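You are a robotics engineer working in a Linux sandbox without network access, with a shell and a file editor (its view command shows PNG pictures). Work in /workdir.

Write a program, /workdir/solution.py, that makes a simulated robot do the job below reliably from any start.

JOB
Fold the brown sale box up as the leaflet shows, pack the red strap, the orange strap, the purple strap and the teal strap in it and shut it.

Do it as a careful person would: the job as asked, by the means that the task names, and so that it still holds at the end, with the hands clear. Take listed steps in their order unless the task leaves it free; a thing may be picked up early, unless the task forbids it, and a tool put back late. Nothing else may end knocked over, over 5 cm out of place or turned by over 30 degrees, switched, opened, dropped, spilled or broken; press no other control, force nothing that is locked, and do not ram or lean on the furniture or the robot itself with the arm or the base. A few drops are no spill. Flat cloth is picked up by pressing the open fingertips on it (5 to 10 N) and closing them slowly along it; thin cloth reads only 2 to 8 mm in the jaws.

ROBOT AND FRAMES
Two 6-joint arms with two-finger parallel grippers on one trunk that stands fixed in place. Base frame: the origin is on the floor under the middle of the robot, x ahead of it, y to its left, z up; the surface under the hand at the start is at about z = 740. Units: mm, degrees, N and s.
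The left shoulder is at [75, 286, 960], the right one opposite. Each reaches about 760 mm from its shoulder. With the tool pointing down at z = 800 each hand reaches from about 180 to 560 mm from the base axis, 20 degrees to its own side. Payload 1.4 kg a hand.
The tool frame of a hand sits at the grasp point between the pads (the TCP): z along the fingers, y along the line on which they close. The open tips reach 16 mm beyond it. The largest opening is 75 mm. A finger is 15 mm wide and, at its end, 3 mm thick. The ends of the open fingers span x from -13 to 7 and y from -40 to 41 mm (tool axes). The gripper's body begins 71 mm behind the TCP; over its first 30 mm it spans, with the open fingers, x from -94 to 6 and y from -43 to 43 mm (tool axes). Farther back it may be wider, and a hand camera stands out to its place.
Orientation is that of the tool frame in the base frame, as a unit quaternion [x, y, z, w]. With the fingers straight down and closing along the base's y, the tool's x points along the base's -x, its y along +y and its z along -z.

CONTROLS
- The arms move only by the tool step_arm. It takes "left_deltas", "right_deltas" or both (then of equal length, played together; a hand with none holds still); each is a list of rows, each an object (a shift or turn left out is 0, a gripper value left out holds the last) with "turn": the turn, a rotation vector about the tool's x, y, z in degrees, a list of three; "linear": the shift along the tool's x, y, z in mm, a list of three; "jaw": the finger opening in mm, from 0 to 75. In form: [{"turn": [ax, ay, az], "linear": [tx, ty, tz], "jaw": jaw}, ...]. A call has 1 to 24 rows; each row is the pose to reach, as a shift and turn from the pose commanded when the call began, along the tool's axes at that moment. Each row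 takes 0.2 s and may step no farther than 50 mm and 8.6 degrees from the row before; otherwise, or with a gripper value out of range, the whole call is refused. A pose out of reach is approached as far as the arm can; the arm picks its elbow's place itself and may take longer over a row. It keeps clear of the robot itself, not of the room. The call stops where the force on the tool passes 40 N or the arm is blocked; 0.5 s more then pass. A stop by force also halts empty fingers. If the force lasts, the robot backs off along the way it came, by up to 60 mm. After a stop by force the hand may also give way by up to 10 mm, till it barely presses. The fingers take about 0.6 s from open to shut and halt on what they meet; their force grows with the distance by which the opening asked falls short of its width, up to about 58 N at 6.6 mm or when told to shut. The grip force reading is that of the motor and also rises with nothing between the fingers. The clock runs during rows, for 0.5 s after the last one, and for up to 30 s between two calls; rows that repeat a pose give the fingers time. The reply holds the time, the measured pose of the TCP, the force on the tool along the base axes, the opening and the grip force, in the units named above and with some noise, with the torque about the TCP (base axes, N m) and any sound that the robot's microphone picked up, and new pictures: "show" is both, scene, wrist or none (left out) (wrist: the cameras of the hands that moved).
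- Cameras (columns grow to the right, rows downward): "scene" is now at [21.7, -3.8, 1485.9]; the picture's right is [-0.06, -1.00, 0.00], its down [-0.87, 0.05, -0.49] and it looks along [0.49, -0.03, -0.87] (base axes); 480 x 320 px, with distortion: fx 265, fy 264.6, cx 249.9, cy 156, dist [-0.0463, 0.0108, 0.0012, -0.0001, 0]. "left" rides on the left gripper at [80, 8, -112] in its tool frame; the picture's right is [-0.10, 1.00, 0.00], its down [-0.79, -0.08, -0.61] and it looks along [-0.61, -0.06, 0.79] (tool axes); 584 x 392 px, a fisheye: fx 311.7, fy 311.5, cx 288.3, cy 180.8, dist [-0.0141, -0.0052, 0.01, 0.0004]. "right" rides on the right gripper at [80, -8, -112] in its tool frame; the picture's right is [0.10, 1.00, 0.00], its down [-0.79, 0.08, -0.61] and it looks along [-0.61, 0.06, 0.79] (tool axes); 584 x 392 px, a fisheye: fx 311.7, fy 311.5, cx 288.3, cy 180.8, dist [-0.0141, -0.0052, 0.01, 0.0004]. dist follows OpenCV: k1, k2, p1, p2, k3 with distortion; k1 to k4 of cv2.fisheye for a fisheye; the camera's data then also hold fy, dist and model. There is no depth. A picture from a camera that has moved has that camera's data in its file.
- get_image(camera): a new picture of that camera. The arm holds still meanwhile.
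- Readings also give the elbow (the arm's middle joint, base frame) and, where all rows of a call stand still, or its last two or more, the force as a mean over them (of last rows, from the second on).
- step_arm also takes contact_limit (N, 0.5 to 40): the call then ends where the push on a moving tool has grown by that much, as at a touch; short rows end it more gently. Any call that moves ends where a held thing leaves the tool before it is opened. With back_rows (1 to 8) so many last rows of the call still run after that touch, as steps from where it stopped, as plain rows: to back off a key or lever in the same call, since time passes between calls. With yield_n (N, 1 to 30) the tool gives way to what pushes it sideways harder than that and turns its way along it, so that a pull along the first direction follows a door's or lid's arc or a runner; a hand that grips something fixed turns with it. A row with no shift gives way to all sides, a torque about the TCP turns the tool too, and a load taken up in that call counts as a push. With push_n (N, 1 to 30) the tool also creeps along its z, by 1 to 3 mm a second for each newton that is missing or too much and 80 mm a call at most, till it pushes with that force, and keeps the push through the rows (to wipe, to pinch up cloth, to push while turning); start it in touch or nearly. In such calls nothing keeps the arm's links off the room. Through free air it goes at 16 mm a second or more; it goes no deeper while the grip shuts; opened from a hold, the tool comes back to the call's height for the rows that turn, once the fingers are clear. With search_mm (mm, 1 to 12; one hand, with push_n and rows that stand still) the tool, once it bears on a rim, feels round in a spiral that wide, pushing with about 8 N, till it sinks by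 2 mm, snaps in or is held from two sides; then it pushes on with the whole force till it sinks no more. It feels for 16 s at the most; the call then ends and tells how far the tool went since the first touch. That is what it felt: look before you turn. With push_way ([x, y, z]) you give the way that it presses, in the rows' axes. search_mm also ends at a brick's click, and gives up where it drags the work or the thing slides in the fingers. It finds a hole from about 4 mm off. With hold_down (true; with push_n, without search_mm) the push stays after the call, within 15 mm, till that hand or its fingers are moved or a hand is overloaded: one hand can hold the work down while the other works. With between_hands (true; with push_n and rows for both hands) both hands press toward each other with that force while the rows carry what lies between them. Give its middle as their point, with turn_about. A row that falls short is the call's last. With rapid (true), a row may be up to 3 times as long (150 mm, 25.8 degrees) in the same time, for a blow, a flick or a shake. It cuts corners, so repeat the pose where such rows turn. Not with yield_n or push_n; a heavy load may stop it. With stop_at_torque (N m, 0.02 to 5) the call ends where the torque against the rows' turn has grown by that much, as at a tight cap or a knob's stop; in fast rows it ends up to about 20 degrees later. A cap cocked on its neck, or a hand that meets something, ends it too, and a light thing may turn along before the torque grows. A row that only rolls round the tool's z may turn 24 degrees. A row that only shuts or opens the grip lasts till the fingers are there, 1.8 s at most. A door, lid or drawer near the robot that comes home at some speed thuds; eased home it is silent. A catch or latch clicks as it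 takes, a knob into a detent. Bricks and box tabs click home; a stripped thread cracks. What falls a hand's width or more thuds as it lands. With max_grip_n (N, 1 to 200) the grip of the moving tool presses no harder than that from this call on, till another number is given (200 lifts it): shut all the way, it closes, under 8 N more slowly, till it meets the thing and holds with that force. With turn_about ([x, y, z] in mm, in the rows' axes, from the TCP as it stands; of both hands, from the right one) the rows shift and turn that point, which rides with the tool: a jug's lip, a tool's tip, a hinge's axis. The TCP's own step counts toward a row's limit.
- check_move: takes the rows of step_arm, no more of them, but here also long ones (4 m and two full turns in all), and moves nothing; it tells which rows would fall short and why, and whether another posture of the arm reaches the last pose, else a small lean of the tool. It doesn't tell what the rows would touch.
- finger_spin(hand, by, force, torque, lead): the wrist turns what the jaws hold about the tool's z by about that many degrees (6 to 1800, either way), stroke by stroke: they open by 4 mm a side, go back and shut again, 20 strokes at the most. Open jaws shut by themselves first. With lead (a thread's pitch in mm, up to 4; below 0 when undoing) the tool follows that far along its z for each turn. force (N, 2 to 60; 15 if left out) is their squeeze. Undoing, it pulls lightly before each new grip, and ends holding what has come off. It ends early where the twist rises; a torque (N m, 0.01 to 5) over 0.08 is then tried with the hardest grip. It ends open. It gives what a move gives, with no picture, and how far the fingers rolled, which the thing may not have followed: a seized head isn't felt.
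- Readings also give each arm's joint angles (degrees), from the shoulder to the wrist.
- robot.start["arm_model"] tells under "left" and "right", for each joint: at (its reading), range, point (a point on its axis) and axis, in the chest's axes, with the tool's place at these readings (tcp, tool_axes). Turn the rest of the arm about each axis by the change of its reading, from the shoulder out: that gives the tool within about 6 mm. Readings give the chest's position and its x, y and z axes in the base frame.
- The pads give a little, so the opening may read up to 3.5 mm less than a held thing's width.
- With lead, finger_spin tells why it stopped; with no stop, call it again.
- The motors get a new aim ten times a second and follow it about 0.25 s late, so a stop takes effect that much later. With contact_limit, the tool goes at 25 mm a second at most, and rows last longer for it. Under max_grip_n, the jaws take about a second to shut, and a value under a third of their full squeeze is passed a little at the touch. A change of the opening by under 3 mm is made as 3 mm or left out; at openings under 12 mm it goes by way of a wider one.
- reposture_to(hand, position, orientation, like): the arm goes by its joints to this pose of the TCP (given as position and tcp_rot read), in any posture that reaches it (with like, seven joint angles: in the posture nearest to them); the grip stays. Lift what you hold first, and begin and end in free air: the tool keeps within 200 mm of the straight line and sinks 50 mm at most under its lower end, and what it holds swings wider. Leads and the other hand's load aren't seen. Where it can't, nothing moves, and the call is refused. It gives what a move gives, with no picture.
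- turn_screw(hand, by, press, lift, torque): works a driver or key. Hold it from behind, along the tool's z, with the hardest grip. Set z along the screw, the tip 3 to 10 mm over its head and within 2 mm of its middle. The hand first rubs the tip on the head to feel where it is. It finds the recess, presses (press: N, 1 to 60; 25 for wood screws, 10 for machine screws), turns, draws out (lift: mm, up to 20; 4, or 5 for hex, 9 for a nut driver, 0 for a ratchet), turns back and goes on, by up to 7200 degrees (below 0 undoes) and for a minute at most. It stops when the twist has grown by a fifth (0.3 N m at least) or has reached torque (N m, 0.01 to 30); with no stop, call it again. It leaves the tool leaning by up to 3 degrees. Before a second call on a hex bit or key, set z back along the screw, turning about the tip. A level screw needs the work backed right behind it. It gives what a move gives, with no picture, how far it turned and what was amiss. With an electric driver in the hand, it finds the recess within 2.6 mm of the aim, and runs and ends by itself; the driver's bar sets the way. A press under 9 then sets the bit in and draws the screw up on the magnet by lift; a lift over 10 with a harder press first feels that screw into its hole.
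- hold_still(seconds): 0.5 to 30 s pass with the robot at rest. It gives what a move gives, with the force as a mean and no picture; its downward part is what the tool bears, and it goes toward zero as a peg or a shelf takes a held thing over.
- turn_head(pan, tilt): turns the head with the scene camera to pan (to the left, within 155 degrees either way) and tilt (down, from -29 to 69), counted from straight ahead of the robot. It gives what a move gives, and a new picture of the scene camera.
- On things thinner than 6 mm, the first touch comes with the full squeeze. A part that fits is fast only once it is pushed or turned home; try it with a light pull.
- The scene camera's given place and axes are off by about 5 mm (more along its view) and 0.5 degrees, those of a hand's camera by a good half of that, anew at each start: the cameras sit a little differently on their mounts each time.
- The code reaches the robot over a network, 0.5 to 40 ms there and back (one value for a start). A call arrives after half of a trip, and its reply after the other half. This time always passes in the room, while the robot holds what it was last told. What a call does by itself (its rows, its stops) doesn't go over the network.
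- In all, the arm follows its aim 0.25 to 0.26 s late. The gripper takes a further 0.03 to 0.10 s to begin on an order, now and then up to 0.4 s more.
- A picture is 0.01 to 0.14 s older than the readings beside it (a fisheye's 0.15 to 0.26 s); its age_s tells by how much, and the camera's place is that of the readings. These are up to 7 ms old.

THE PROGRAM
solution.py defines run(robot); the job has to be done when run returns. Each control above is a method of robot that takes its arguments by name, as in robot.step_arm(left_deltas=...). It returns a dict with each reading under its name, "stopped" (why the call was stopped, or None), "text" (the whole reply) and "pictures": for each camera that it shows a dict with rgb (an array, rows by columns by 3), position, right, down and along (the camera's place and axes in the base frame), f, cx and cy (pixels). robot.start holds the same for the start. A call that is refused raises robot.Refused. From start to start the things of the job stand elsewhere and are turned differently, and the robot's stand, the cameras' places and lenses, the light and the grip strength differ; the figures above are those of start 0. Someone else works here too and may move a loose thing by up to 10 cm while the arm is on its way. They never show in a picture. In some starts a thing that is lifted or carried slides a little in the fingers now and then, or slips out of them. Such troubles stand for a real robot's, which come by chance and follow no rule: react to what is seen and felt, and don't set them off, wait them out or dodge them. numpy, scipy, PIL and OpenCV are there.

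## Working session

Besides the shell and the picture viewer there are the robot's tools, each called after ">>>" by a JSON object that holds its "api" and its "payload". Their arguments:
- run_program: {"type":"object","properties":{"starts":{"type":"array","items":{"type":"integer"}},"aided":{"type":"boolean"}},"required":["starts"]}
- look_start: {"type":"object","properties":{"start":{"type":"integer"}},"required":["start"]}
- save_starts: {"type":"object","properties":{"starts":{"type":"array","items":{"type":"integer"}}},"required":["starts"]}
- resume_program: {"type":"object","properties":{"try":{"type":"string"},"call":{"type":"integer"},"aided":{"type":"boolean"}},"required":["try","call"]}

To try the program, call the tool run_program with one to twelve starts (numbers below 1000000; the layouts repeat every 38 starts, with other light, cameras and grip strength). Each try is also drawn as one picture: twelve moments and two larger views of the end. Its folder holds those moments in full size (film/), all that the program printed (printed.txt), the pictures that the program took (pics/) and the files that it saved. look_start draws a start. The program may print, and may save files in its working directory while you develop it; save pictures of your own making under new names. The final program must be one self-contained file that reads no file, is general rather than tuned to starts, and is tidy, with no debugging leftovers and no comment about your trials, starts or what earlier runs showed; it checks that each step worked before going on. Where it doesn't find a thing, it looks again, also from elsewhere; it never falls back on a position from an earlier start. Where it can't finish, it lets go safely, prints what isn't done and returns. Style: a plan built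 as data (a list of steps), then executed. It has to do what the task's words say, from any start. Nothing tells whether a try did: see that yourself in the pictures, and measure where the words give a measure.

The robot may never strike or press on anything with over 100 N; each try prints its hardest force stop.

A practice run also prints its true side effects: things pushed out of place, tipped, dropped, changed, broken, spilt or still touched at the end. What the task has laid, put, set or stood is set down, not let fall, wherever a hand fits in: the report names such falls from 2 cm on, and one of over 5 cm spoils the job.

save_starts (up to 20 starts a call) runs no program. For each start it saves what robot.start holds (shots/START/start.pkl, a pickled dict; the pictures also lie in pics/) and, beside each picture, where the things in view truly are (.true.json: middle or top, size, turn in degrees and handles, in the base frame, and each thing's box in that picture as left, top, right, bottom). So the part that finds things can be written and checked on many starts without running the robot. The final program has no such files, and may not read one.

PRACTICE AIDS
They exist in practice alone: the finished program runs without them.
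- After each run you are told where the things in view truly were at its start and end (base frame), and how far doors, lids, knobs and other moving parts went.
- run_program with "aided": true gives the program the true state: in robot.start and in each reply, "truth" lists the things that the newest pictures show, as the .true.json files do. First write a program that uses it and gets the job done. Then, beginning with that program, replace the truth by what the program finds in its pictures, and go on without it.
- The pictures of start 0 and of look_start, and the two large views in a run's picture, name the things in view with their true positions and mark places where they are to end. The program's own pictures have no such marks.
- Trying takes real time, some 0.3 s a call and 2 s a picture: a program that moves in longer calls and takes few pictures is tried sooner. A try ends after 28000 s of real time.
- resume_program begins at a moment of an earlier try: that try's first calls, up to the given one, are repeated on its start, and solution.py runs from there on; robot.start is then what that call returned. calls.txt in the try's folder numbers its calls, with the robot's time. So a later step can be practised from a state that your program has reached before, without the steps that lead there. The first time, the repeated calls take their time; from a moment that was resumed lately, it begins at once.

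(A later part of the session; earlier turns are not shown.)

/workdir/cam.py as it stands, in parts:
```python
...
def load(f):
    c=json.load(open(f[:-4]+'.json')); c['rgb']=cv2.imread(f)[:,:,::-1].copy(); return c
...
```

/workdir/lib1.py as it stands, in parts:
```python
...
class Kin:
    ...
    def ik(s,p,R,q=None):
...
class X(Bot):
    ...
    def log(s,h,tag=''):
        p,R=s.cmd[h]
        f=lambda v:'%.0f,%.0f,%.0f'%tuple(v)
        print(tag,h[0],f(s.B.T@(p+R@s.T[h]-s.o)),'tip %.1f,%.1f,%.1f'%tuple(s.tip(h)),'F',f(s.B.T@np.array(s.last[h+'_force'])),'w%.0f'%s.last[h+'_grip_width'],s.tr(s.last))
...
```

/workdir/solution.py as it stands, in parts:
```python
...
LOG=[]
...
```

View /workdir/v/a.png

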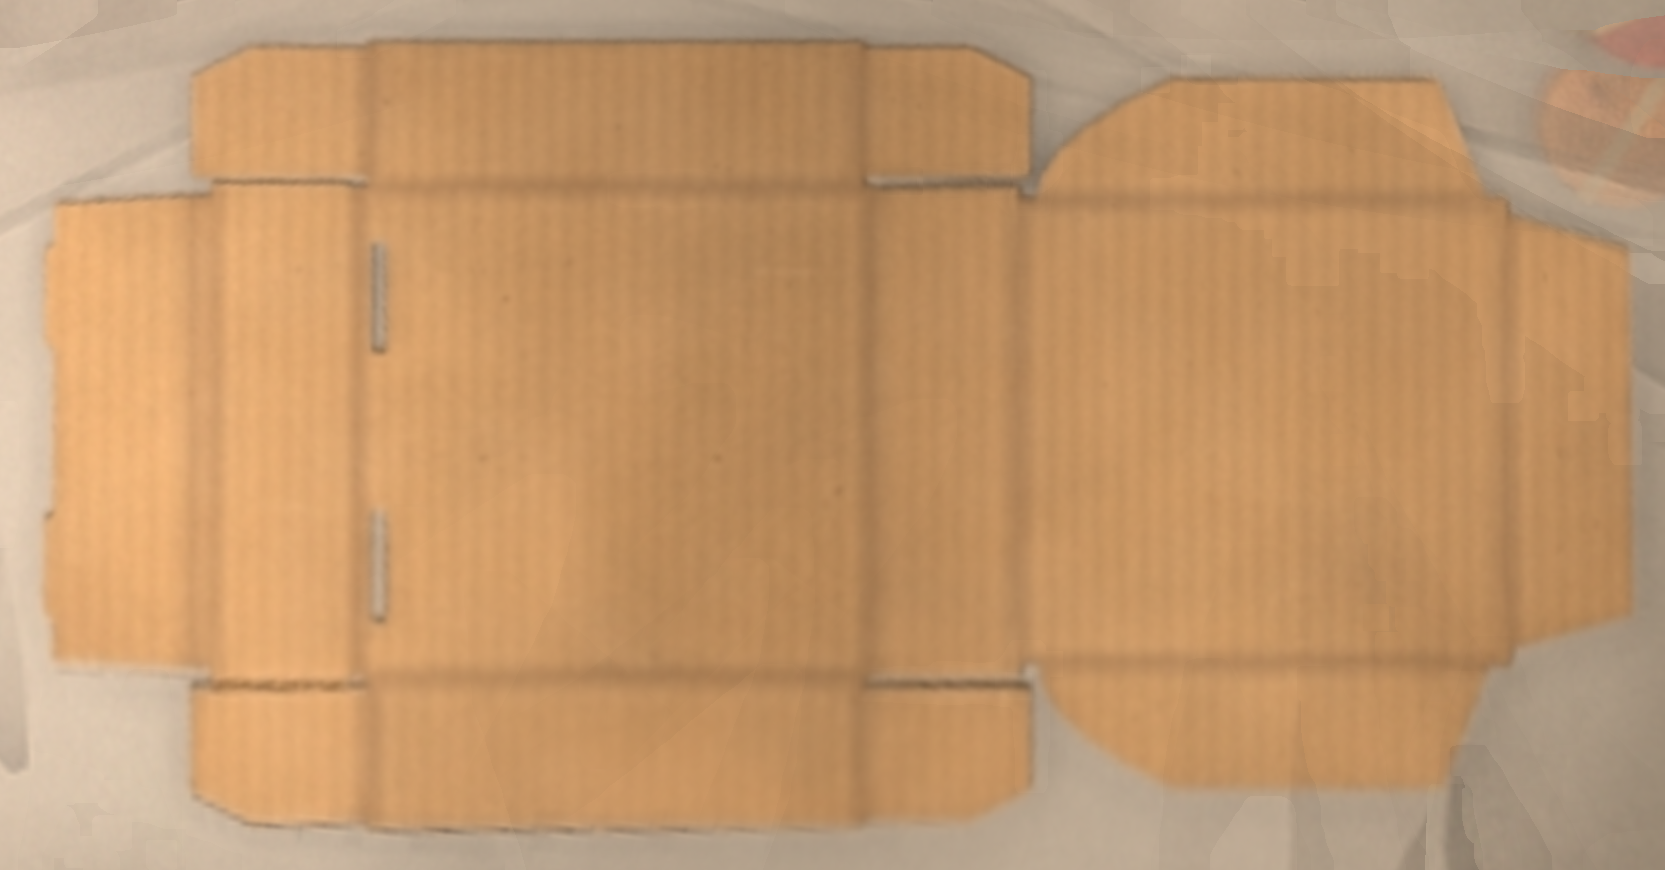

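```bash
cd /workdir; cat stiff.py; tail -40 runs/019_start4/solution.py; grep -h -m3 -B2 -A3 "reach" runs/*/printed.txt | cut -c1-600 | head -40
```

```text
import pickle,glob,sys,numpy as np
from kin import *
np.set_printoptions(precision=2,suppress=True,linewidth=150)
st=pickle.load(open('shots/4/start.pkl','rb'))
L=pickle.load(open(sys.argv[1]+'/log.pkl','rb'))
for h in ('right','left'):
    K=Kin(st,h); D=[];T=[];tags=[];fe=[]
    for e in L:
        if e['h']!=h: continue
        q=np.array(e['q'])[[0,1,3,4,5,6]]
        qm,_,_=K.ik(*e['pose'],q); qc,_,_=K.ik(*e['cmd'],q)
        p,R,P,X=K.fk(qm,True); fe.append(K.fk(q)[0]-e['pose'][0])
        tau=np.cross(X,(p-P)/1000)@np.array(e['F'])+X@np.array(e['M'])
        D.append(np.radians(qc-qm)); T.append(-tau); tags.append(e['tag'])
    D=np.array(D);T=np.array(T);f=np.array(tags)=='free'
    print(h,'fk err',np.abs(fe).max(0))
    for j in range(6):
        k,c=np.polyfit(D[:,j],T[:,j],1); print(j,'kp %.1f c %.2f res %.2f | free dq mean %.2f sd %.2f max %.2f deg tau sd %.2f'%(k,c,np.std(T[:,j]-k*D[:,j]-c),np.degrees(D[f,j].mean()),np.degrees(D[f,j].std()),np.degrees(np.abs(D[f,j]).max()),T[f,j].std()))
                Rk=R0@Rot.from_rotvec(rv*k/n).as_matrix(); rows.append((t0+(t-t0)*k/n-Rk@s.T[h],Rk,j))
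            t0,R0=t,R
        for i in range(0,len(rows),24):
            part=rows[i:i+24]; k2=dict(kw)
            if i+24<len(rows): k2.pop('show',None)
            s.last=s.r.step_arm(**{h+'_deltas':s.rows(h,part)},**k2)
            s.cmd[h]=part[-1][:2]
            bad=[l for l in s.last['text'].split('\n') if 'reach' in l or 'sound' in l or 'heard' in l]
            if bad: print('  !!',bad)
            if s.last['stopped'] or any('reach' in l for l in bad):
                print('  STOP',s.last['stopped']); s.cmd[h]=s.pose(h); break
        return s.last
    def log(s,h,tag=''):
        p,R=s.cmd[h]
        f=lambda v:'%.0f,%.0f,%.0f'%tuple(v)
        print(tag,h[0],f(s.B.T@(p+R@s.T[h]-s.o)),'tip %.1f,%.1f,%.1f'%tuple(s.tip(h)),'F',f(s.B.T@np.array(s.last[h+'_force'])),'w%.0f'%s.last[h+'_grip_width'],s.tr(s.last))
    def mv(s,h,p,R=None,jaw=None,tag='',**kw):
        s.path(h,[(p,R,jaw)],**kw); s.log(h,tag)
    def look(s,cam='scene',upd=False):
        r=s.r.get_image(camera=cam); print('   look',cam,s.tr(r,upd)); return r
LOG=[]
def rec(b,h,tag):
    r=b.last; LOG.append(dict(h=h,tag=tag,cmd=b.cmd[h],pose=b.pose(h),q=r[h+'_joint angles'],F=r[h+'_force'],M=r[h+'_torque']))
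def run(robot):
    b=X(robot); rng=np.random.default_rng(0)
    b.go('left',[300,300,1000])
    for h,sg in (('right',1),('left',-1)):
        for (x,y,az,tw,t) in ((-40,-40,70,90,10),(40,-20,0,0,20),(0,30,40,120,25)):
            R=tool(sg*az,sg*tw,t); p=np.array([x,sg*y,0.])
            b.path(h,[(p+[0,0,80],R,0)]); rec(b,h,'free')
            for k in range(5):
                b.path(h,[(p+[0,0,60]+rng.uniform(-25,25,3),rotv(rng.normal(size=3),5)@R)],step=10); rec(b,h,'free')
            b.path(h,[(p+[0,0,20],R)]); rec(b,h,'free')
            b.path(h,[(p+[0,0,-10],R)],step=5); rec(b,h,'press')
            for k in range(5):
                b.path(h,[(p+[0,0,-20]+rng.uniform(-6,6,3),rotv(rng.normal(size=3),3)@R)],step=5); rec(b,h,'press')
            b.path(h,[(p+[0,0,80],R)]); rec(b,h,'free')
        b.go(h,[300,-sg*300,1000],DOWN)
    r=robot.step_arm(left_deltas=[{'linear':[0,0,5]}]*3); print(r['text'][-700:])
    pickle.dump(LOG,open('log.pkl','wb'))
right_joint angles: [26.5, 60.6, 0.0, 22.3, 78.4, 98.6, 25.4]
right_elbow: [284.1, -189.1, 1090.0]
right hand out of reach, approached as far as the arm can: row 3 (row 3: joint 4 at its end (1 is at the shoulder); short by 6.0 mm and 0.0 degrees)
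right joints allow a turn about the tool's z of: [0.0, 0.0]
chest position: [0.2, 0.2, 960.1]
chest axes: [[1.0, 0.0, 0.0], [0.0, 1.0, 0.0], [0.0, 0.0, 1.0]]
head pan, tilt: [-3.2, 60.5]
{'stopped': None, 'text': "right hand would fall short: row 2 (row 2: the arm can't take that pose from this posture; short by 557.0 mm and 0.0 degrees; no clear posture reaches the last pose from here)", 'right hand would fall short': "row 2 (row 2: the arm can't take that pose from this posture; short by 557.0 mm and 0.0 degrees; no clear posture reaches the last pose from here)", 'truth': [{'name': 'brown sale box', 'centre': [386.0, -28.0, 741.0], 'size': [163.0, 173.0, 3.0], 'yaw': 14.0, 'tilt': 0, 'foot_top_z': [740.0, 743.0]}, {'name': 'red strap', 'centre': [459.0, 346.0, 750.0], 'size
time_s: 9.5
left_position: [325.9, 251.6, 997.3]
left_tcp_rot: [-0.002, 1.0, 0.006, 0.002]
--
 r -113,-50,12 tip -127.9,-53.7,5.2 F -2,0,-2 w40 box 382 -56 741 y-3 t0 LS 1
 r -111,-50,18 tip -119.6,-52.6,9.4 F -0,1,-3 w40 box 382 -56 741 y-3 t0 LS 1
  !! ['right hand out of reach, approached as far as the arm can: row 2 (row 2: the arm would meet the other arm; short by 3.0 mm and 0.0 degrees)']
  STOP None
 r -119,-53,10 tip -119.5,-52.6,9.5 F -1,1,-2 w40 box 382 -56 741 y-3 t0 LS 1
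 r -146,-50,26 tip -136.0,-43.2,30.5 F 2,3,-1 w40 box 382 -56 741 y-3 t0 LS 1
--
 r -63,-0,-24 tip -75.7,2.6,9.8 F -3,-1,14 w74 box 372 -51 741 y-4 t0 LS 4
 r -63,-0,80 tip -66.8,0.6,75.1 F 0,-0,-3 w75 box 373 -51 742 y-4 t0 LS 4
  !! ['right hand out of reach, approached as far as the arm can: row 6 (row 6: joint 4 at its end (1 is at the shoulder); short by 13.0 mm and 0.0 degrees)']
  STOP None
--- trial right 1 16
 r 63,0,-30 tip 69.4,2.1,4.4 F -2,-0,10 w75 box 373 -51 741 y-4 t0 LS 4
--
 r -63,-0,-24 tip -73.4,2.4,8.6 F -1,-1,16 w74 box 378 -51 741 y-4 t0 LS 13
 r -63,-0,50 tip -70.2,-0.6,43.8 F -1,0,-2 w75 box 378 -52 742 y-4 t0 LS 13
  !! ["right hand out of reach, approached as far as the arm can: row 8 (row 8: the arm would meet the robot's body; short by 6.0 mm and 5.0 degrees)"]
  STOP None
 r -149,-41,60 tip -148.7,-41.2,60.4 F 2,2,-1 w75 box 378 -52 742 y-4 t0 LS 13
 l 0,65,-22 tip 5.5,63.1,8.8 F -6,5,16 w75 box 379 -53 741 y-4 t0 LS 13
  !! ["right hand out of reach, approached as far as the arm can: row 1 (row 1: the arm would meet the robot's body; short by 20.0 mm and 0.0 degrees)"]
  STOP None
  !! ["right hand out of reach, approached as far as the arm can: row 1 (row 1: the arm would meet the robot's body; short by 4.0 mm and 0.0 degrees)"]
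  STOP None
 r -149,-41,60 tip -148.9,-41.4,60.4 F 2,1,0 w75 box 380 -53 741 y-4 t0 LS 13
 r -122,-45,4 tip -120.2,-41.4,9.6 F -2,1,3 w75 box 380 -54 741 y-4 t0 LS 7
--
   look right box 397 -49 741 y-4 t0 LS 59
```

```bash
cd /workdir; cat > t3.py <<'E'
import pickle,numpy as np
from lib1 import *
np.set_printoptions(precision=2,suppress=True,linewidth=150)
st=pickle.load(open('shots/4/start.pkl','rb'))
L=pickle.load(open('runs/019_start4/log.pkl','rb'))
for h in ('right',):
    K=Kin(st,h); prev=None
    for e in L:
        if e['h']!=h: continue
        q=np.array(e['q'])[[0,1,3,4,5,6]]
        qm,_,_=K.ik(*e['pose'],q); qc,_,_=K.ik(*e['cmd'],q)
        if prev is not None: print(e['tag'][0],'move',np.round(qc-prev,1),'cmd-meas',qc-qm, np.round(e['cmd'][0]-e['pose'][0],1))
        prev=qc
E
python3 t3.py
```

```text
f move [ -1.    1.9   8.8 -13.8   1.5  -4. ] cmd-meas [-0.25  0.85  0.2  -0.57  0.5  -0.49] [ 0.9 -3.4 -5.4]
f move [  4.2   3.4 -12.2  13.2   3.6   6.5] cmd-meas [ 0.15  0.95 -1.04  0.91  0.41  0.55] [ 0.2  0.3 -1.5]
f move [-5.5 -4.3  4.3 -0.8 -0.5 -3.7] cmd-meas [-0.27 -0.83  0.38 -0.01  0.02 -0.38] [ 0.8 -1.8  3.3]
f move [  1.9  -0.9  11.3 -15.   -6.8  -0.1] cmd-meas [ 0.18 -0.77  0.43 -0.67 -0.56 -0.17] [0.2 3.3 2.8]
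f move [  1.6   0.7 -14.4  19.2   6.8   0.9] cmd-meas [ 0.2   0.19 -0.47  0.08  0.47  0.23] [1.7 1.3 0.8]
f move [ -1.2   6.7   6.9 -14.9  -4.7   0.4] cmd-meas [-0.12  0.94  0.27 -0.5  -0.45  0.35] [-2.8 -1.1 -6.2]
p move [ 0.   4.5  1.2 -5.7  0.   0. ] cmd-meas [-0.14  2.09  0.54 -2.04 -0.44  0.33] [ -2.8  -1.3 -13.7]
p move [-1.6  2.1  0.9 -3.3 -2.8 -2.9] cmd-meas [-0.33  4.02  1.46 -5.37 -0.43 -1.5 ] [ -1.   -2.7 -27.7]
p move [ 2.  -2.4  1.3 -0.7  2.2  1.5] cmd-meas [ 0.41  2.49  1.34 -4.37 -0.07 -0.14] [ -1.9   1.8 -18.3]
p move [-1.1  3.3 -4.2  5.1 -0.6 -1.7] cmd-meas [-0.31  3.87  0.5  -3.43 -0.37 -1.28] [ -1.5  -3.1 -24.4]
p move [ 2.7 -0.9  0.1  0.4  3.2  3.4] cmd-meas [ 0.43  3.01  0.59 -2.77 -0.72  0.44] [ -6.    1.5 -19.5]
p move [-2.2 -2.8  6.8 -8.5 -1.4  0.7] cmd-meas [-0.49  3.25  1.87 -4.42 -0.7   0.09] [ -5.4  -5.1 -23.6]
f move [  0.1 -11.2 -10.8  24.8  -0.7  -1.1] cmd-meas [-0.19 -0.33 -0.66  0.7  -0.54 -0.39] [1.6 1.4 4.4]
f move [-2.4  6.  -8.5 -6.8 19.8 65.4] cmd-meas [-0.19  0.77 -0.57  0.45  0.42  0.32] [ 1.4 -2.  -2.9]
f move [-0.5  5.5  0.9 -1.8  1.7  1.1] cmd-meas [-0.14  0.7   0.13 -0.4   0.46  0.42] [ 0.4 -2.3 -5. ]
f move [ 5.8  0.6 -4.4  3.1  2.6  1.8] cmd-meas [ 0.32  0.81 -0.74  0.59  0.79  0.49] [ 0.1  0.5 -2.5]
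f move [-4.   0.3 -2.6  1.6 -6.6  2. ] cmd-meas [-0.17  0.48 -0.42  0.14 -0.51  0.23] [ 0.5  0.8 -1.7]
f move [-5.1 -4.5  5.1 -6.5 -2.3 -6. ] cmd-meas [-0.23 -0.72  0.1  -0.51 -0.72 -0.49] [2.5 1.6 5. ]
f move [ 4.1 -0.4  0.8  1.9  0.9 -2. ] cmd-meas [ 0.27 -0.74  0.21  0.31  0.33 -0.63] [-1.3 -0.1  4. ]
f move [-0.2  5.3  4.7 -9.6  3.7  3.1] cmd-meas [ 0.07  0.84  0.19 -0.51  0.64  0.65] [-0.7 -1.7 -6.2]
p move [-0.   4.2  1.1 -5.2 -0.   0. ] cmd-meas [-0.    2.06  0.33 -1.64  0.56  0.5 ] [ -1.5  -2.7 -14.5]
p move [-0.5  2.3  0.8 -5.1 -1.3  1.2] cmd-meas [-0.31  4.17  1.19 -6.5  -0.68  1.54] [  2.7   2.6 -29.4]
p move [ 2.5 -1.7  0.   3.5  4.3  2.3] cmd-meas [ 0.31  2.51  1.02 -2.85 -0.49  0.91] [ -5.7   1.  -19.7]
p move [-1.5  3.8 -6.   5.1 -1.9 -1.1] cmd-meas [-0.48  3.76  0.29 -4.18 -1.36  0.15] [  1.    1.3 -26.1]
p move [  0.4  -5.2  10.2 -10.6  -0.7  -2.1] cmd-meas [-0.11  2.79  1.3  -3.07 -1.61  0.13] [ -7.9  -0.7 -22.2]
p move [-1.4  3.5 -9.4 11.1 -1.3 -2. ] cmd-meas [-0.47  2.86 -0.1  -1.84 -0.42 -0.21] [ -0.5  -3.1 -18.8]
f move [  0.5 -13.7  -1.2  12.5   0.9   1.6] cmd-meas [ 0.06 -0.65 -0.99  1.12  0.19  0.38] [2.4 1.8 8.3]
f move [ -3.4  15.  -22.   20.5 -37.2 -41.1] cmd-meas [-0.18  0.7  -0.38  0.2  -0.51 -0.52] [ 0.1 -0.3 -2.9]
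f move [-0.9 -4.8  8.4 -6.5 -2.   3.9] cmd-meas [-0.3  -1.49  0.88 -0.85 -0.62  0.48] [1.8 0.9 7.3]
f move [-2.9 10.3 -8.2  1.7  0.1 -3.1] cmd-meas [-0.22  1.05 -1.13  0.78 -0.25 -0.5 ] [ 1.3 -0.8 -2.9]
f move [  1.7   4.9 -10.2   8.8  -1.9  -3.1] cmd-meas [ 0.16  0.98 -0.93  0.63 -0.69 -0.63] [-1.5  2.1 -2.7]
f move [ 0.8  0.  -4.9  5.8  6.1  0.1] cmd-meas [ 0.27  0.55 -0.11  0.21  0.64 -0.24] [-1.7 -0.8 -4.1]
f move [  3.5  -7.9  21.1 -22.8  -1.9   9.8] cmd-meas [ 0.33 -1.28  0.59 -0.83 -0.26  0.64] [0.7 4.7 7.1]
f move [-2.1  3.4 -2.1  3.1 -0.4 -7.6] cmd-meas [-0.19  1.05 -0.83  0.7  -0.36 -0.47] [-0.3 -1.1 -3.8]
p move [ 0.   3.6  0.7 -4.4  0.  -0. ] cmd-meas [-0.13  2.39 -0.15 -2.1  -0.17 -0.63] [  1.2  -0.4 -17.2]
p move [ 0.3  0.5  3.1 -4.2  0.8  3.4] cmd-meas [ 0.53  3.25  1.64 -4.69  1.38 -0.27] [ -4.1  -2.5 -31.6]
p move [-1.5 -0.8 -0.9  0.9 -1.1 -1.5] cmd-meas [-0.23  2.42  0.63 -3.63  1.29 -1.38] [  4.6  -4.2 -22.5]
p move [ 2.4  2.7 -5.7  5.4  1.2 -3.8] cmd-meas [ 0.98  2.64  0.07 -3.82  1.63 -1.27] [  2.4   3.7 -23.5]
p move [-2.3  0.8  0.9 -1.7 -3.5 -0.9] cmd-meas [ 0.03  2.97  0.76 -5.1   1.43 -1.27] [  5.8  -1.7 -28.7]
p move [ 0.7 -2.7  3.8 -4.1  2.   5.5] cmd-meas [ 0.8   2.06  1.31 -5.65  2.5  -0.18] [  5.1   2.1 -24.7]
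f move [  0.4 -10.   -6.1  18.1   0.6  -2.6] cmd-meas [ 0.25 -0.6  -1.03  1.13  0.8  -0.3 ] [2.2 0.7 7.4]
```

```bash
cd /workdir; mkdir -p src; cat > src/a_math.py <<'E'
import numpy as np
import cv2
from scipy.ndimage import map_coordinates
from scipy.spatial.transform import Rotation

X, Y, Z = np.eye(3)
DOWN = np.diag([-1., 1., -1.])
HANDS = ('left', 'right')


def vec(*v):
    return np.array(v, float)


def unit(v):
    return v / np.linalg.norm(v, axis=-1, keepdims=True)


def expm(v):
    return Rotation.from_rotvec(v).as_matrix()


def logm(R):
    return Rotation.from_matrix(R).as_rotvec()


def rot(axis, deg):
    return expm(unit(np.asarray(axis, float)) * np.radians(deg))


def heading(deg):
    return rot(Z, deg) @ X


def wrap(deg):
    return (deg + 180) % 360 - 180


def frame(R=np.eye(3), p=(0, 0, 0)):
    T = np.eye(4)
    T[:3, :3], T[:3, 3] = R, p
    return T


def inv(T):
    return frame(T[:3, :3].T, -T[:3, :3].T @ T[:3, 3])


def apply(T, P):
    return np.asarray(P, float) @ T[:3, :3].T + T[:3, 3]


def nudge(T, d):
    """T shifted by d[:3] (mm) and turned in place by d[3:] (rad), in the axes it is given in."""
    return frame(expm(d[3:]) @ T[:3, :3], T[:3, 3] + d[:3])


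def gap(T, U):
    """The d for which nudge(U, d) is T."""
    return np.r_[T[:3, 3] - U[:3, 3], logm(T[:3, :3] @ U[:3, :3].T)]


def tool(body, toward=0., tilt=0.):
    """Fingers down with the gripper's body on the side of heading `body`, then leant so that
    they point toward heading `toward`."""
    return rot(heading(toward - 90), tilt) @ rot(Z, body) @ DOWN

E
cat > src/b_kin.py <<'E'

class Chain:
    """Kinematics of one arm; angles in radians."""
    JOINTS = [0, 1, 3, 4, 5, 6]
    STRAIGHT = np.radians(14)

    def __init__(self, start, hand):
        model = start['arm_model'][hand]
        chest = frame(np.array(start['chest axes'], float).T, start['chest position'])
        pick = lambda key: np.array(model[key], float)[self.JOINTS]
        self.at, self.limits = np.radians(pick('at')), np.radians(pick('range'))
        self.limits[2, 0] = self.STRAIGHT
        self.points, self.axes = apply(chest, pick('point')), unit(pick('axis') @ chest[:3, :3].T)
        self.home = chest @ frame(expm(logm(np.array(model['tool_axes'], float).T)), model['tcp'])

    def forward(self, q):
        """Tool pose, its Jacobian, and a point on each joint's axis."""
        R, t, points, axes = np.eye(3), np.zeros(3), [], []
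        for turn, point, axis in zip(expm(self.axes * (q - self.at)[:, None]), self.points, self.axes):
            points.append(R @ point + t)
            axes.append(R @ axis)
            t = t + R @ (point - turn @ point)
            R = R @ turn
        T, points, axes = frame(R, t) @ self.home, np.array(points), np.array(axes)
        return T, np.r_[np.cross(axes, T[:3, 3] - points).T, axes.T], points

    def solve(self, T, q=None):
        """Joint angles for T, and the degrees left to the nearest limit (below 0: out of reach)."""
        q = np.radians([0, 20, 80, 50, 90, 0.]) if q is None else q.copy()
        weight = vec(1, 1, 1, 200, 200, 200)
        for _ in range(30):
            now, J, _ = self.forward(q)
            e, J = gap(T, now) * weight, J * weight[:, None]
            if np.linalg.norm(e) < .05:
                break
            step = np.linalg.solve(J.T @ J + 25 * np.eye(6), J.T @ e)
            q += step * min(1, .45 / np.abs(step).max())
            q[2] = max(q[2], self.STRAIGHT)
        room = np.degrees(np.minimum(q - self.limits[:, 0], self.limits[:, 1] - q).min())
        return q, room - np.linalg.norm(e)

E
cat > src/x_cal.py <<'E'
import pickle
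np.set_printoptions(precision=2,suppress=True,linewidth=160)
LAG=np.radians([.2,.8,.55,.55,.5,.45])
class A:
    def __init__(s,robot,h):
        s.r=robot;s.h=h;s.k=Chain(robot.start,h);s.read(robot.start);s.cmd=s.T.copy();s.want=s.T.copy();s.lag=np.zeros(6)
    def read(s,r):
        s.last=r;s.T=frame(Rotation.from_quat(r[s.h+'_tcp_rot']).as_matrix(),r[s.h+'_position']);s.q=np.radians(r[s.h+'_joint angles'])[Chain.JOINTS]
    def send(s,Ts,jaw,**kw):
        for i in range(0,len(Ts),24):
            rows=[]
            for T in Ts[i:i+24]:
                D=inv(s.cmd)@T; rows.append(dict(linear=D[:3,3].tolist(),turn=np.degrees(logm(D[:3,:3])).tolist(),jaw=jaw))
            r=s.r.step_arm(**{s.h+'_deltas':rows},**kw); s.read(r); s.cmd=T
            if r['stopped'] or 'out of reach' in r['text']:
                print('STOP',r['stopped'],[l for l in r['text'].split('\n') if 'reach' in l]); s.cmd=s.T.copy(); s.want=s.T.copy(); return False
        return True
    def go(s,T,jaw=75,step=35):
        d=gap(T,s.want); n=int(max(1,np.ceil(np.linalg.norm(d[:3])/step),np.ceil(np.degrees(np.linalg.norm(d[3:]))/6)))
        q,_=s.k.solve(s.want,s.q); Ts=[]
        for i in range(1,n+1):
            U=nudge(s.want,d*i/n); q2,m=s.k.solve(U,q); s.lag=np.clip(s.lag+3*(q2-q),-LAG,LAG); q=q2
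            Ts.append(nudge(U,s.k.forward(q)[1]@s.lag))
        s.want=T; return s.send(Ts,jaw)
    def settle(s,jaw=75):
        J=s.k.forward(s.q)[1]; e=np.linalg.solve(J,gap(s.want,s.T)); lag=np.linalg.solve(J,gap(s.cmd,s.T)); sg=np.sign(e)
        big=np.abs(e)*np.linalg.norm(J[:3],axis=0)>.35
        s.lag=np.where(big,sg*np.maximum(sg*lag,.8*LAG),lag-e)
        return s.send([nudge(s.want,J@s.lag)],jaw)
def run(robot):
    rng=np.random.default_rng(1); arms={h:A(robot,h) for h in HANDS}; LOG=[]
    box=[t for t in robot.start['truth'] if t['name']=='brown sale box'][0]; o=vec(*box['centre'][:2],740)
    for h,sg in (('left',-1),('right',1)): arms[h].go(frame(DOWN,(250,-sg*380,1000)))
    LOG.append(dict(h='scene',pic=robot.get_image(camera='scene')['pictures']['scene']))
    for h,sg in (('right',1),('left',-1)):
        a=arms[h]; n=0; 
        while n<20:
            R=tool(sg*rng.uniform(-40,130),sg*rng.uniform(-40,140),rng.uniform(0,35)); p=o+[rng.uniform(-90,90),sg*rng.uniform(-130,40),rng.uniform(55,150)]
            T=frame(R,p)
            if min(a.k.solve(nudge(a.want,gap(T,a.want)*f))[1] for f in (.25,.5,.75,1))<6: continue
            n+=1; jaw=75 if n%4 else 0
            if not a.go(T,jaw): continue
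            es=[gap(T,a.T)[:3]]
            for k in range(3): a.settle(jaw); es.append(gap(T,a.T)[:3])
            print(h,np.linalg.norm(es,axis=1),np.degrees(np.linalg.norm(gap(T,a.T)[3:])).round(2))
            r=robot.get_image(camera=h)
            LOG.append(dict(h=h,T=a.T,cmd=a.cmd,q=a.q,lag=a.lag,jaw=jaw,pic=r['pictures'][h],truth=r['truth']))
        a.go(frame(DOWN,(250,-sg*380,1000)))
    pickle.dump((robot.start,LOG),open('log.pkl','wb'))
E
cat src/a_math.py src/b_kin.py src/x_cal.py > solution.py
```

```text
(no output)
```

>>> {"api": "run_program", "payload": {"starts": [4,13], "aided": true}}

```text
start 4: the program ran to its end; ended at 227 s after 207 calls; force stops 0; side effects: none; picture: runs/020_start4/film.png
truly, at the start (base frame, mm): brown sale box middle [377.0, -51.0, 741.0], turned -4.0 degrees; red strap middle [252.0, 300.0, 750.0], turned 112.0 degrees; brown sale box inside top [377.0, -49.0, 743.0], turned -4.0 degrees; orange strap middle [444.0, 344.0, 750.0], turned 3.0 degrees; purple strap middle [552.0, -445.0, 750.0], turned -88.0 degrees; teal strap middle [548.0, -303.0, 750.0], turned -80.0 degrees; brown sale box wall top middle [368.0, -190.0, 741.0], turned to -0.0 degrees (shut 90.0, open 0.0); brown sale box inner wall middle [366.0, -217.0, 741.0], turned to 0.0 degrees (shut 90.0, open 0.0); brown sale box front wall middle [370.0, -162.0, 741.0], turned to -0.0 degrees (shut 90.0, open 0.0); brown sale box left lid wing middle [296.0, 175.0, 741.0], turned to 0.0 degrees (shut 90.0, open 0.0); brown sale box left back ear middle [279.0, 66.0, 741.0], turned to 0.0 degrees (shut 90.0, open 0.0); brown sale box left front ear middle [264.0, -156.0, 741.0], turned to -0.0 degrees (shut 90.0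, open 0.0); brown sale box lid middle [391.0, 166.0, 741.0], turned to 0.0 degrees (shut 90.0, open 0.0); brown sale box back wall middle [384.0, 60.0, 741.0], turned to -0.0 degrees (shut 90.0, open 0.0); brown sale box right front ear middle [475.0, -170.0, 741.0], turned to -0.0 degrees (shut 90.0, open 0.0); brown sale box left side middle [271.0, -44.0, 741.0], turned to 0.0 degrees (shut 90.0, open 0.0)
truly, at the end (base frame, mm): brown sale box middle [377.0, -51.0, 741.0], turned -4.0 degrees; red strap middle [252.0, 300.0, 750.0], turned 112.0 degrees; brown sale box inside top [377.0, -49.0, 743.0], turned -4.0 degrees; orange strap middle [444.0, 344.0, 750.0], turned 3.0 degrees; purple strap middle [552.0, -445.0, 750.0], turned -88.0 degrees; teal strap middle [548.0, -303.0, 750.0], turned -80.0 degrees; brown sale box lid flap middle [398.0, 267.0, 741.0], turned to 0.0 degrees (shut 90.0, open 0.0); brown sale box inner wall middle [366.0, -217.0, 741.0], turned to 0.0 degrees (shut 90.0, open 0.0); brown sale box left lid wing middle [296.0, 175.0, 741.0], turned to 0.0 degrees (shut 90.0, open 0.0); brown sale box wall top middle [368.0, -190.0, 741.0], turned to -0.0 degrees (shut 90.0, open 0.0); brown sale box left front ear middle [264.0, -156.0, 741.0], turned to -0.0 degrees (shut 90.0, open 0.0); brown sale box front wall middle [370.0, -162.0, 741.0], turned to -0.0 degrees (shut 90.0, open 0.0); brown sale box lid middle [391.0, 166.0, 741.0], turned to 0.0 degrees (shut 90.0, open 0.0); blue cable middle [319.0, -655.0, 743.0]; blue plug middle [414.0, -632.0, 747.0], turned -90.0 degrees; brown sale box left back ear middle [279.0, 66.0, 741.0], turned to 0.0 degrees (shut 90.0, open 0.0)
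truly, parts that move: brown sale box wall top turns from 90 (shut) to 0 (open) degrees: -0 at the start, -0 to -0 on the way, -0 at the end; brown sale box inner wall turns from 90 (shut) to 0 (open) degrees: 0 at the start, 0 to 0 on the way, 0 at the end; brown sale box front wall turns from 90 (shut) to 0 (open) degrees: -0 at the start, -0 to -0 on the way, -0 at the end; brown sale box left lid wing turns from 90 (shut) to 0 (open) degrees: 0 at the start, 0 to 0 on the way, 0 at the end; brown sale box left back ear turns from 90 (shut) to 0 (open) degrees: 0 at the start, 0 to 0 on the way, 0 at the end; brown sale box left front ear turns from 90 (shut) to 0 (open) degrees: -0 at the start, -0 to -0 on the way, -0 at the end; brown sale box lid turns from 90 (shut) to 0 (open) degrees: 0 at the start, 0 to 0 on the way, 0 at the end; brown sale box back wall turns from 90 (shut) to 0 (open) degrees: -0 at the start, -0 to -0 on the way, -0 at the end
right [1.   0.69 3.72 2.04] 0.58
right [1.43 0.93 1.32 0.77] 0.41
right [1.21 1.27 1.34 1.2 ] 0.09
right [1.14 0.67 2.83 1.29] 0.57
right [2.58 1.2  2.34 1.15] 0.39
right [1.34 1.04 2.13 1.43] 0.32
right [0.98 1.16 1.71 0.56] 0.1
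right [1.81 0.88 1.62 0.89] 0.35
right [0.52 0.89 1.26 3.51] 0.58
right [1.95 1.52 2.07 2.92] 0.27
right [0.5  0.6  1.96 2.5 ] 0.28
right [1.25 1.42 1.69 0.95] 0.22
right [1.7  1.39 0.83 0.66] 0.33
right [1.19 0.51 2.27 1.35] 0.19
right [2.22 2.37 1.02 0.69] 0.02
right [3.21 2.67 1.75 1.49] 0.22
right [2.58 2.4  0.36 0.54] 0.18
right [1.53 0.32 1.82 1.13] 0.27
right [0.74 0.76 1.8  3.47] 0.62
right [1.13 0.39 0.46 6.13] 1.04
left [0.82 1.37 1.89 3.29] 0.53
left [1.05 1.31 1.47 1.81] 0.64
left [0.75 0.69 0.49 2.2 ] 0.22
left [2.68 0.95 3.36 1.13] 0.08
left [0.84 1.07 6.29 1.43] 0.34
left [3.19 0.74 0.83 0.72] 0.21
left [4.39 1.61 1.86 1.79] 0.52
left [2.06 1.83 2.83 0.61] 0.36
left [0.87 1.19 4.17 3.05] 0.7
left [3.77 2.9  1.18 1.33] 0.54
left [5.33 2.3  2.16 1.16] 0.23
left [3.93 1.05 1.27 1.45] 0.44
left [3.82 1.74 0.82 0.93] 0.39
left [0.92 1.44 0.67 0.5 ] 0.18
left [2.26 3.3  2.52 2.69] 0.77
left [1.71 1.04 0.62 1.31] 0.1
left [0.72 0.54 0.75 1.26] 0.32
left [3.11 1.67 2.6  0.61] 0.49
left [1.08 2.45 5.61 0.91] 0.35
left [3.4  0.23 1.75 1.5 ] 0.22

start 13: the program ran to its end; ended at 233 s after 207 calls; force stops 0; side effects: none; picture: runs/020_start13/film.png
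truly, at the start (base frame, mm): brown sale box middle [345.0, -121.0, 741.0], turned 8.0 degrees; red strap middle [468.0, 271.0, 750.0], turned -33.0 degrees; brown sale box inside top [345.0, -119.0, 743.0], turned 8.0 degrees; orange strap middle [312.0, 317.0, 750.0], turned 73.0 degrees; purple strap middle [283.0, -417.0, 750.0], turned -105.0 degrees; teal strap middle [393.0, -394.0, 750.0], turned 39.0 degrees; brown sale box inner wall middle [369.0, -286.0, 741.0], turned to 0.0 degrees (shut 90.0, open 0.0); brown sale box wall top middle [365.0, -259.0, 741.0], turned to -0.0 degrees (shut 90.0, open 0.0); brown sale box back wall middle [330.0, -11.0, 741.0], turned to -0.0 degrees (shut 90.0, open 0.0); brown sale box lid middle [315.0, 94.0, 741.0], turned to 0.0 degrees (shut 90.0, open 0.0); brown sale box left back ear middle [225.0, -26.0, 741.0], turned to 0.0 degrees (shut 90.0, open 0.0); brown sale box left lid wing middle [219.0, 84.0, 741.0], turned to 0.0 degrees (shut 90.0, open 0.0); brown sale box front wall middle [361.0, -231.0, 741.0], turned to -0.0 degrees (shut 90.0, open 0.0); brown sale box left front ear middle [256.0, -247.0, 741.0], turned to -0.0 degrees (shut 90.0, open 0.0); brown sale box right front ear middle [466.0, -217.0, 741.0], turned to -0.0 degrees (shut 90.0, open 0.0); brown sale box right lid wing middle [409.0, 111.0, 741.0], turned to 0.0 degrees (shut 90.0, open 0.0)
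truly, at the end (base frame, mm): brown sale box middle [345.0, -121.0, 741.0], turned 8.0 degrees; red strap middle [468.0, 271.0, 750.0], turned -33.0 degrees; brown sale box inside top [345.0, -119.0, 743.0], turned 8.0 degrees; orange strap middle [312.0, 317.0, 750.0], turned 73.0 degrees; purple strap middle [283.0, -417.0, 750.0], turned -105.0 degrees; teal strap middle [393.0, -394.0, 750.0], turned 39.0 degrees; brown sale box left front ear middle [256.0, -247.0, 741.0], turned to -0.0 degrees (shut 90.0, open 0.0); brown sale box inner wall middle [369.0, -286.0, 741.0], turned to 0.0 degrees (shut 90.0, open 0.0); brown sale box wall top middle [365.0, -259.0, 741.0], turned to -0.0 degrees (shut 90.0, open 0.0); brown sale box front wall middle [361.0, -231.0, 741.0], turned to -0.0 degrees (shut 90.0, open 0.0); brown sale box lid flap middle [300.0, 195.0, 741.0], turned to 0.0 degrees (shut 90.0, open 0.0); brown sale box left side middle [240.0, -136.0, 741.0], turned to 0.0 degrees (shut 90.0, open 0.0); brown sale box right front ear middle [466.0, -217.0, 741.0], turned to -0.0 degrees (shut 90.0, open 0.0); blue cable middle [319.0, -655.0, 743.0]; brown sale box lid middle [315.0, 94.0, 741.0], turned to 0.0 degrees (shut 90.0, open 0.0); blue plug middle [414.0, -632.0, 747.0], turned -90.0 degrees
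truly, parts that move: brown sale box inner wall turns from 90 (shut) to 0 (open) degrees: 0 at the start, 0 to 0 on the way, 0 at the end; brown sale box wall top turns from 90 (shut) to 0 (open) degrees: -0 at the start, -0 to -0 on the way, -0 at the end; brown sale box back wall turns from 90 (shut) to 0 (open) degrees: -0 at the start, -0 to -0 on the way, -0 at the end; brown sale box lid turns from 90 (shut) to 0 (open) degrees: 0 at the start, 0 to 0 on the way, 0 at the end; brown sale box left back ear turns from 90 (shut) to 0 (open) degrees: 0 at the start, 0 to 0 on the way, 0 at the end; brown sale box left lid wing turns from 90 (shut) to 0 (open) degrees: 0 at the start, 0 to 0 on the way, 0 at the end; brown sale box front wall turns from 90 (shut) to 0 (open) degrees: -0 at the start, -0 to -0 on the way, -0 at the end; brown sale box left front ear turns from 90 (shut) to 0 (open) degrees: -0 at the start, -0 to -0 on the way, -0 at the end
right [1.72 2.44 1.65 1.08] 0.13
right [1.03 0.79 1.82 1.06] 0.48
right [2.16 1.86 1.36 1.19] 0.27
right [0.81 2.04 1.41 0.75] 0.15
right [2.71 1.8  1.73 1.01] 0.08
right [1.53 0.84 1.7  3.05] 0.27
right [1.29 1.52 1.28 1.17] 0.61
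right [1.41 0.94 1.91 0.93] 0.3
right [1.23 1.57 0.18 0.3 ] 0.31
right [2.34 1.   1.44 1.62] 0.23
right [1.13 0.36 0.59 3.45] 0.2
right [2.08 1.61 1.48 0.72] 0.22
right [1.13 0.38 0.34 0.4 ] 0.37
right [1.71 0.85 1.53 2.09] 0.15
right [4.22 2.61 0.48 0.36] 0.27
right [2.06 4.18 0.71 2.08] 0.44
right [1.54 0.55 1.09 2.93] 0.58
right [0.93 2.31 0.88 1.14] 0.55
right [1.97 1.94 1.6  0.48] 0.21
right [1.18 1.02 0.84 0.87] 0.27
left [2.54 1.61 3.17 1.39] 0.31
left [3.23 3.38 1.16 3.69] 0.69
left [1.62 1.28 4.27 3.  ] 0.42
left [1.68 0.71 2.09 3.19] 0.73
left [1.56 5.3  1.39 9.65] 1.16
left [2.72 1.67 4.82 4.93] 0.63
left [4.69 3.41 1.15 1.23] 0.46
left [2.4  1.22 2.77 1.64] 0.46
left [5.19 2.55 3.16 1.8 ] 0.43
left [1.87 0.66 0.74 0.8 ] 0.3
left [2.13 2.06 3.96 1.29] 0.28
left [4.31 1.39 2.17 0.62] 0.36
left [5.93 4.2  9.69 2.24] 0.16
left [2.01 1.07 4.54 3.78] 0.69
left [3.55 1.94 2.07 1.36] 0.11
left [1.18 1.31 0.89 1.21] 0.2
left [3.96 2.61 4.12 0.79] 0.53
left [ 3.05  7.81  6.04 11.15] 0.91
left [4.3  1.99 1.43 0.97] 0.37
left [2.24 2.84 4.61 2.84] 0.46
```

```bash
cd /workdir; ls runs | tail -3; ls runs/020_start4 runs/020_start13; ls src; head -5 runs/020_start4/calls.txt; tail -3 runs/020_start4/calls.txt
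```

```text
019_start4
020_start13
020_start4
runs/020_start13:
calls.txt
film
film.png
log.pkl
pics
printed.txt
solution.py

runs/020_start4:
calls.txt
film
film.png
log.pkl
pics
printed.txt
solution.py
a_math.py
b_kin.py
x_cal.py
1 2.1 s step_arm
2 4.2 s step_arm
3 4.2 s get_image
4 6.9 s step_arm
5 7.6 s step_arm
205 224.0 s step_arm
206 224.0 s get_image
207 226.9 s step_arm
```

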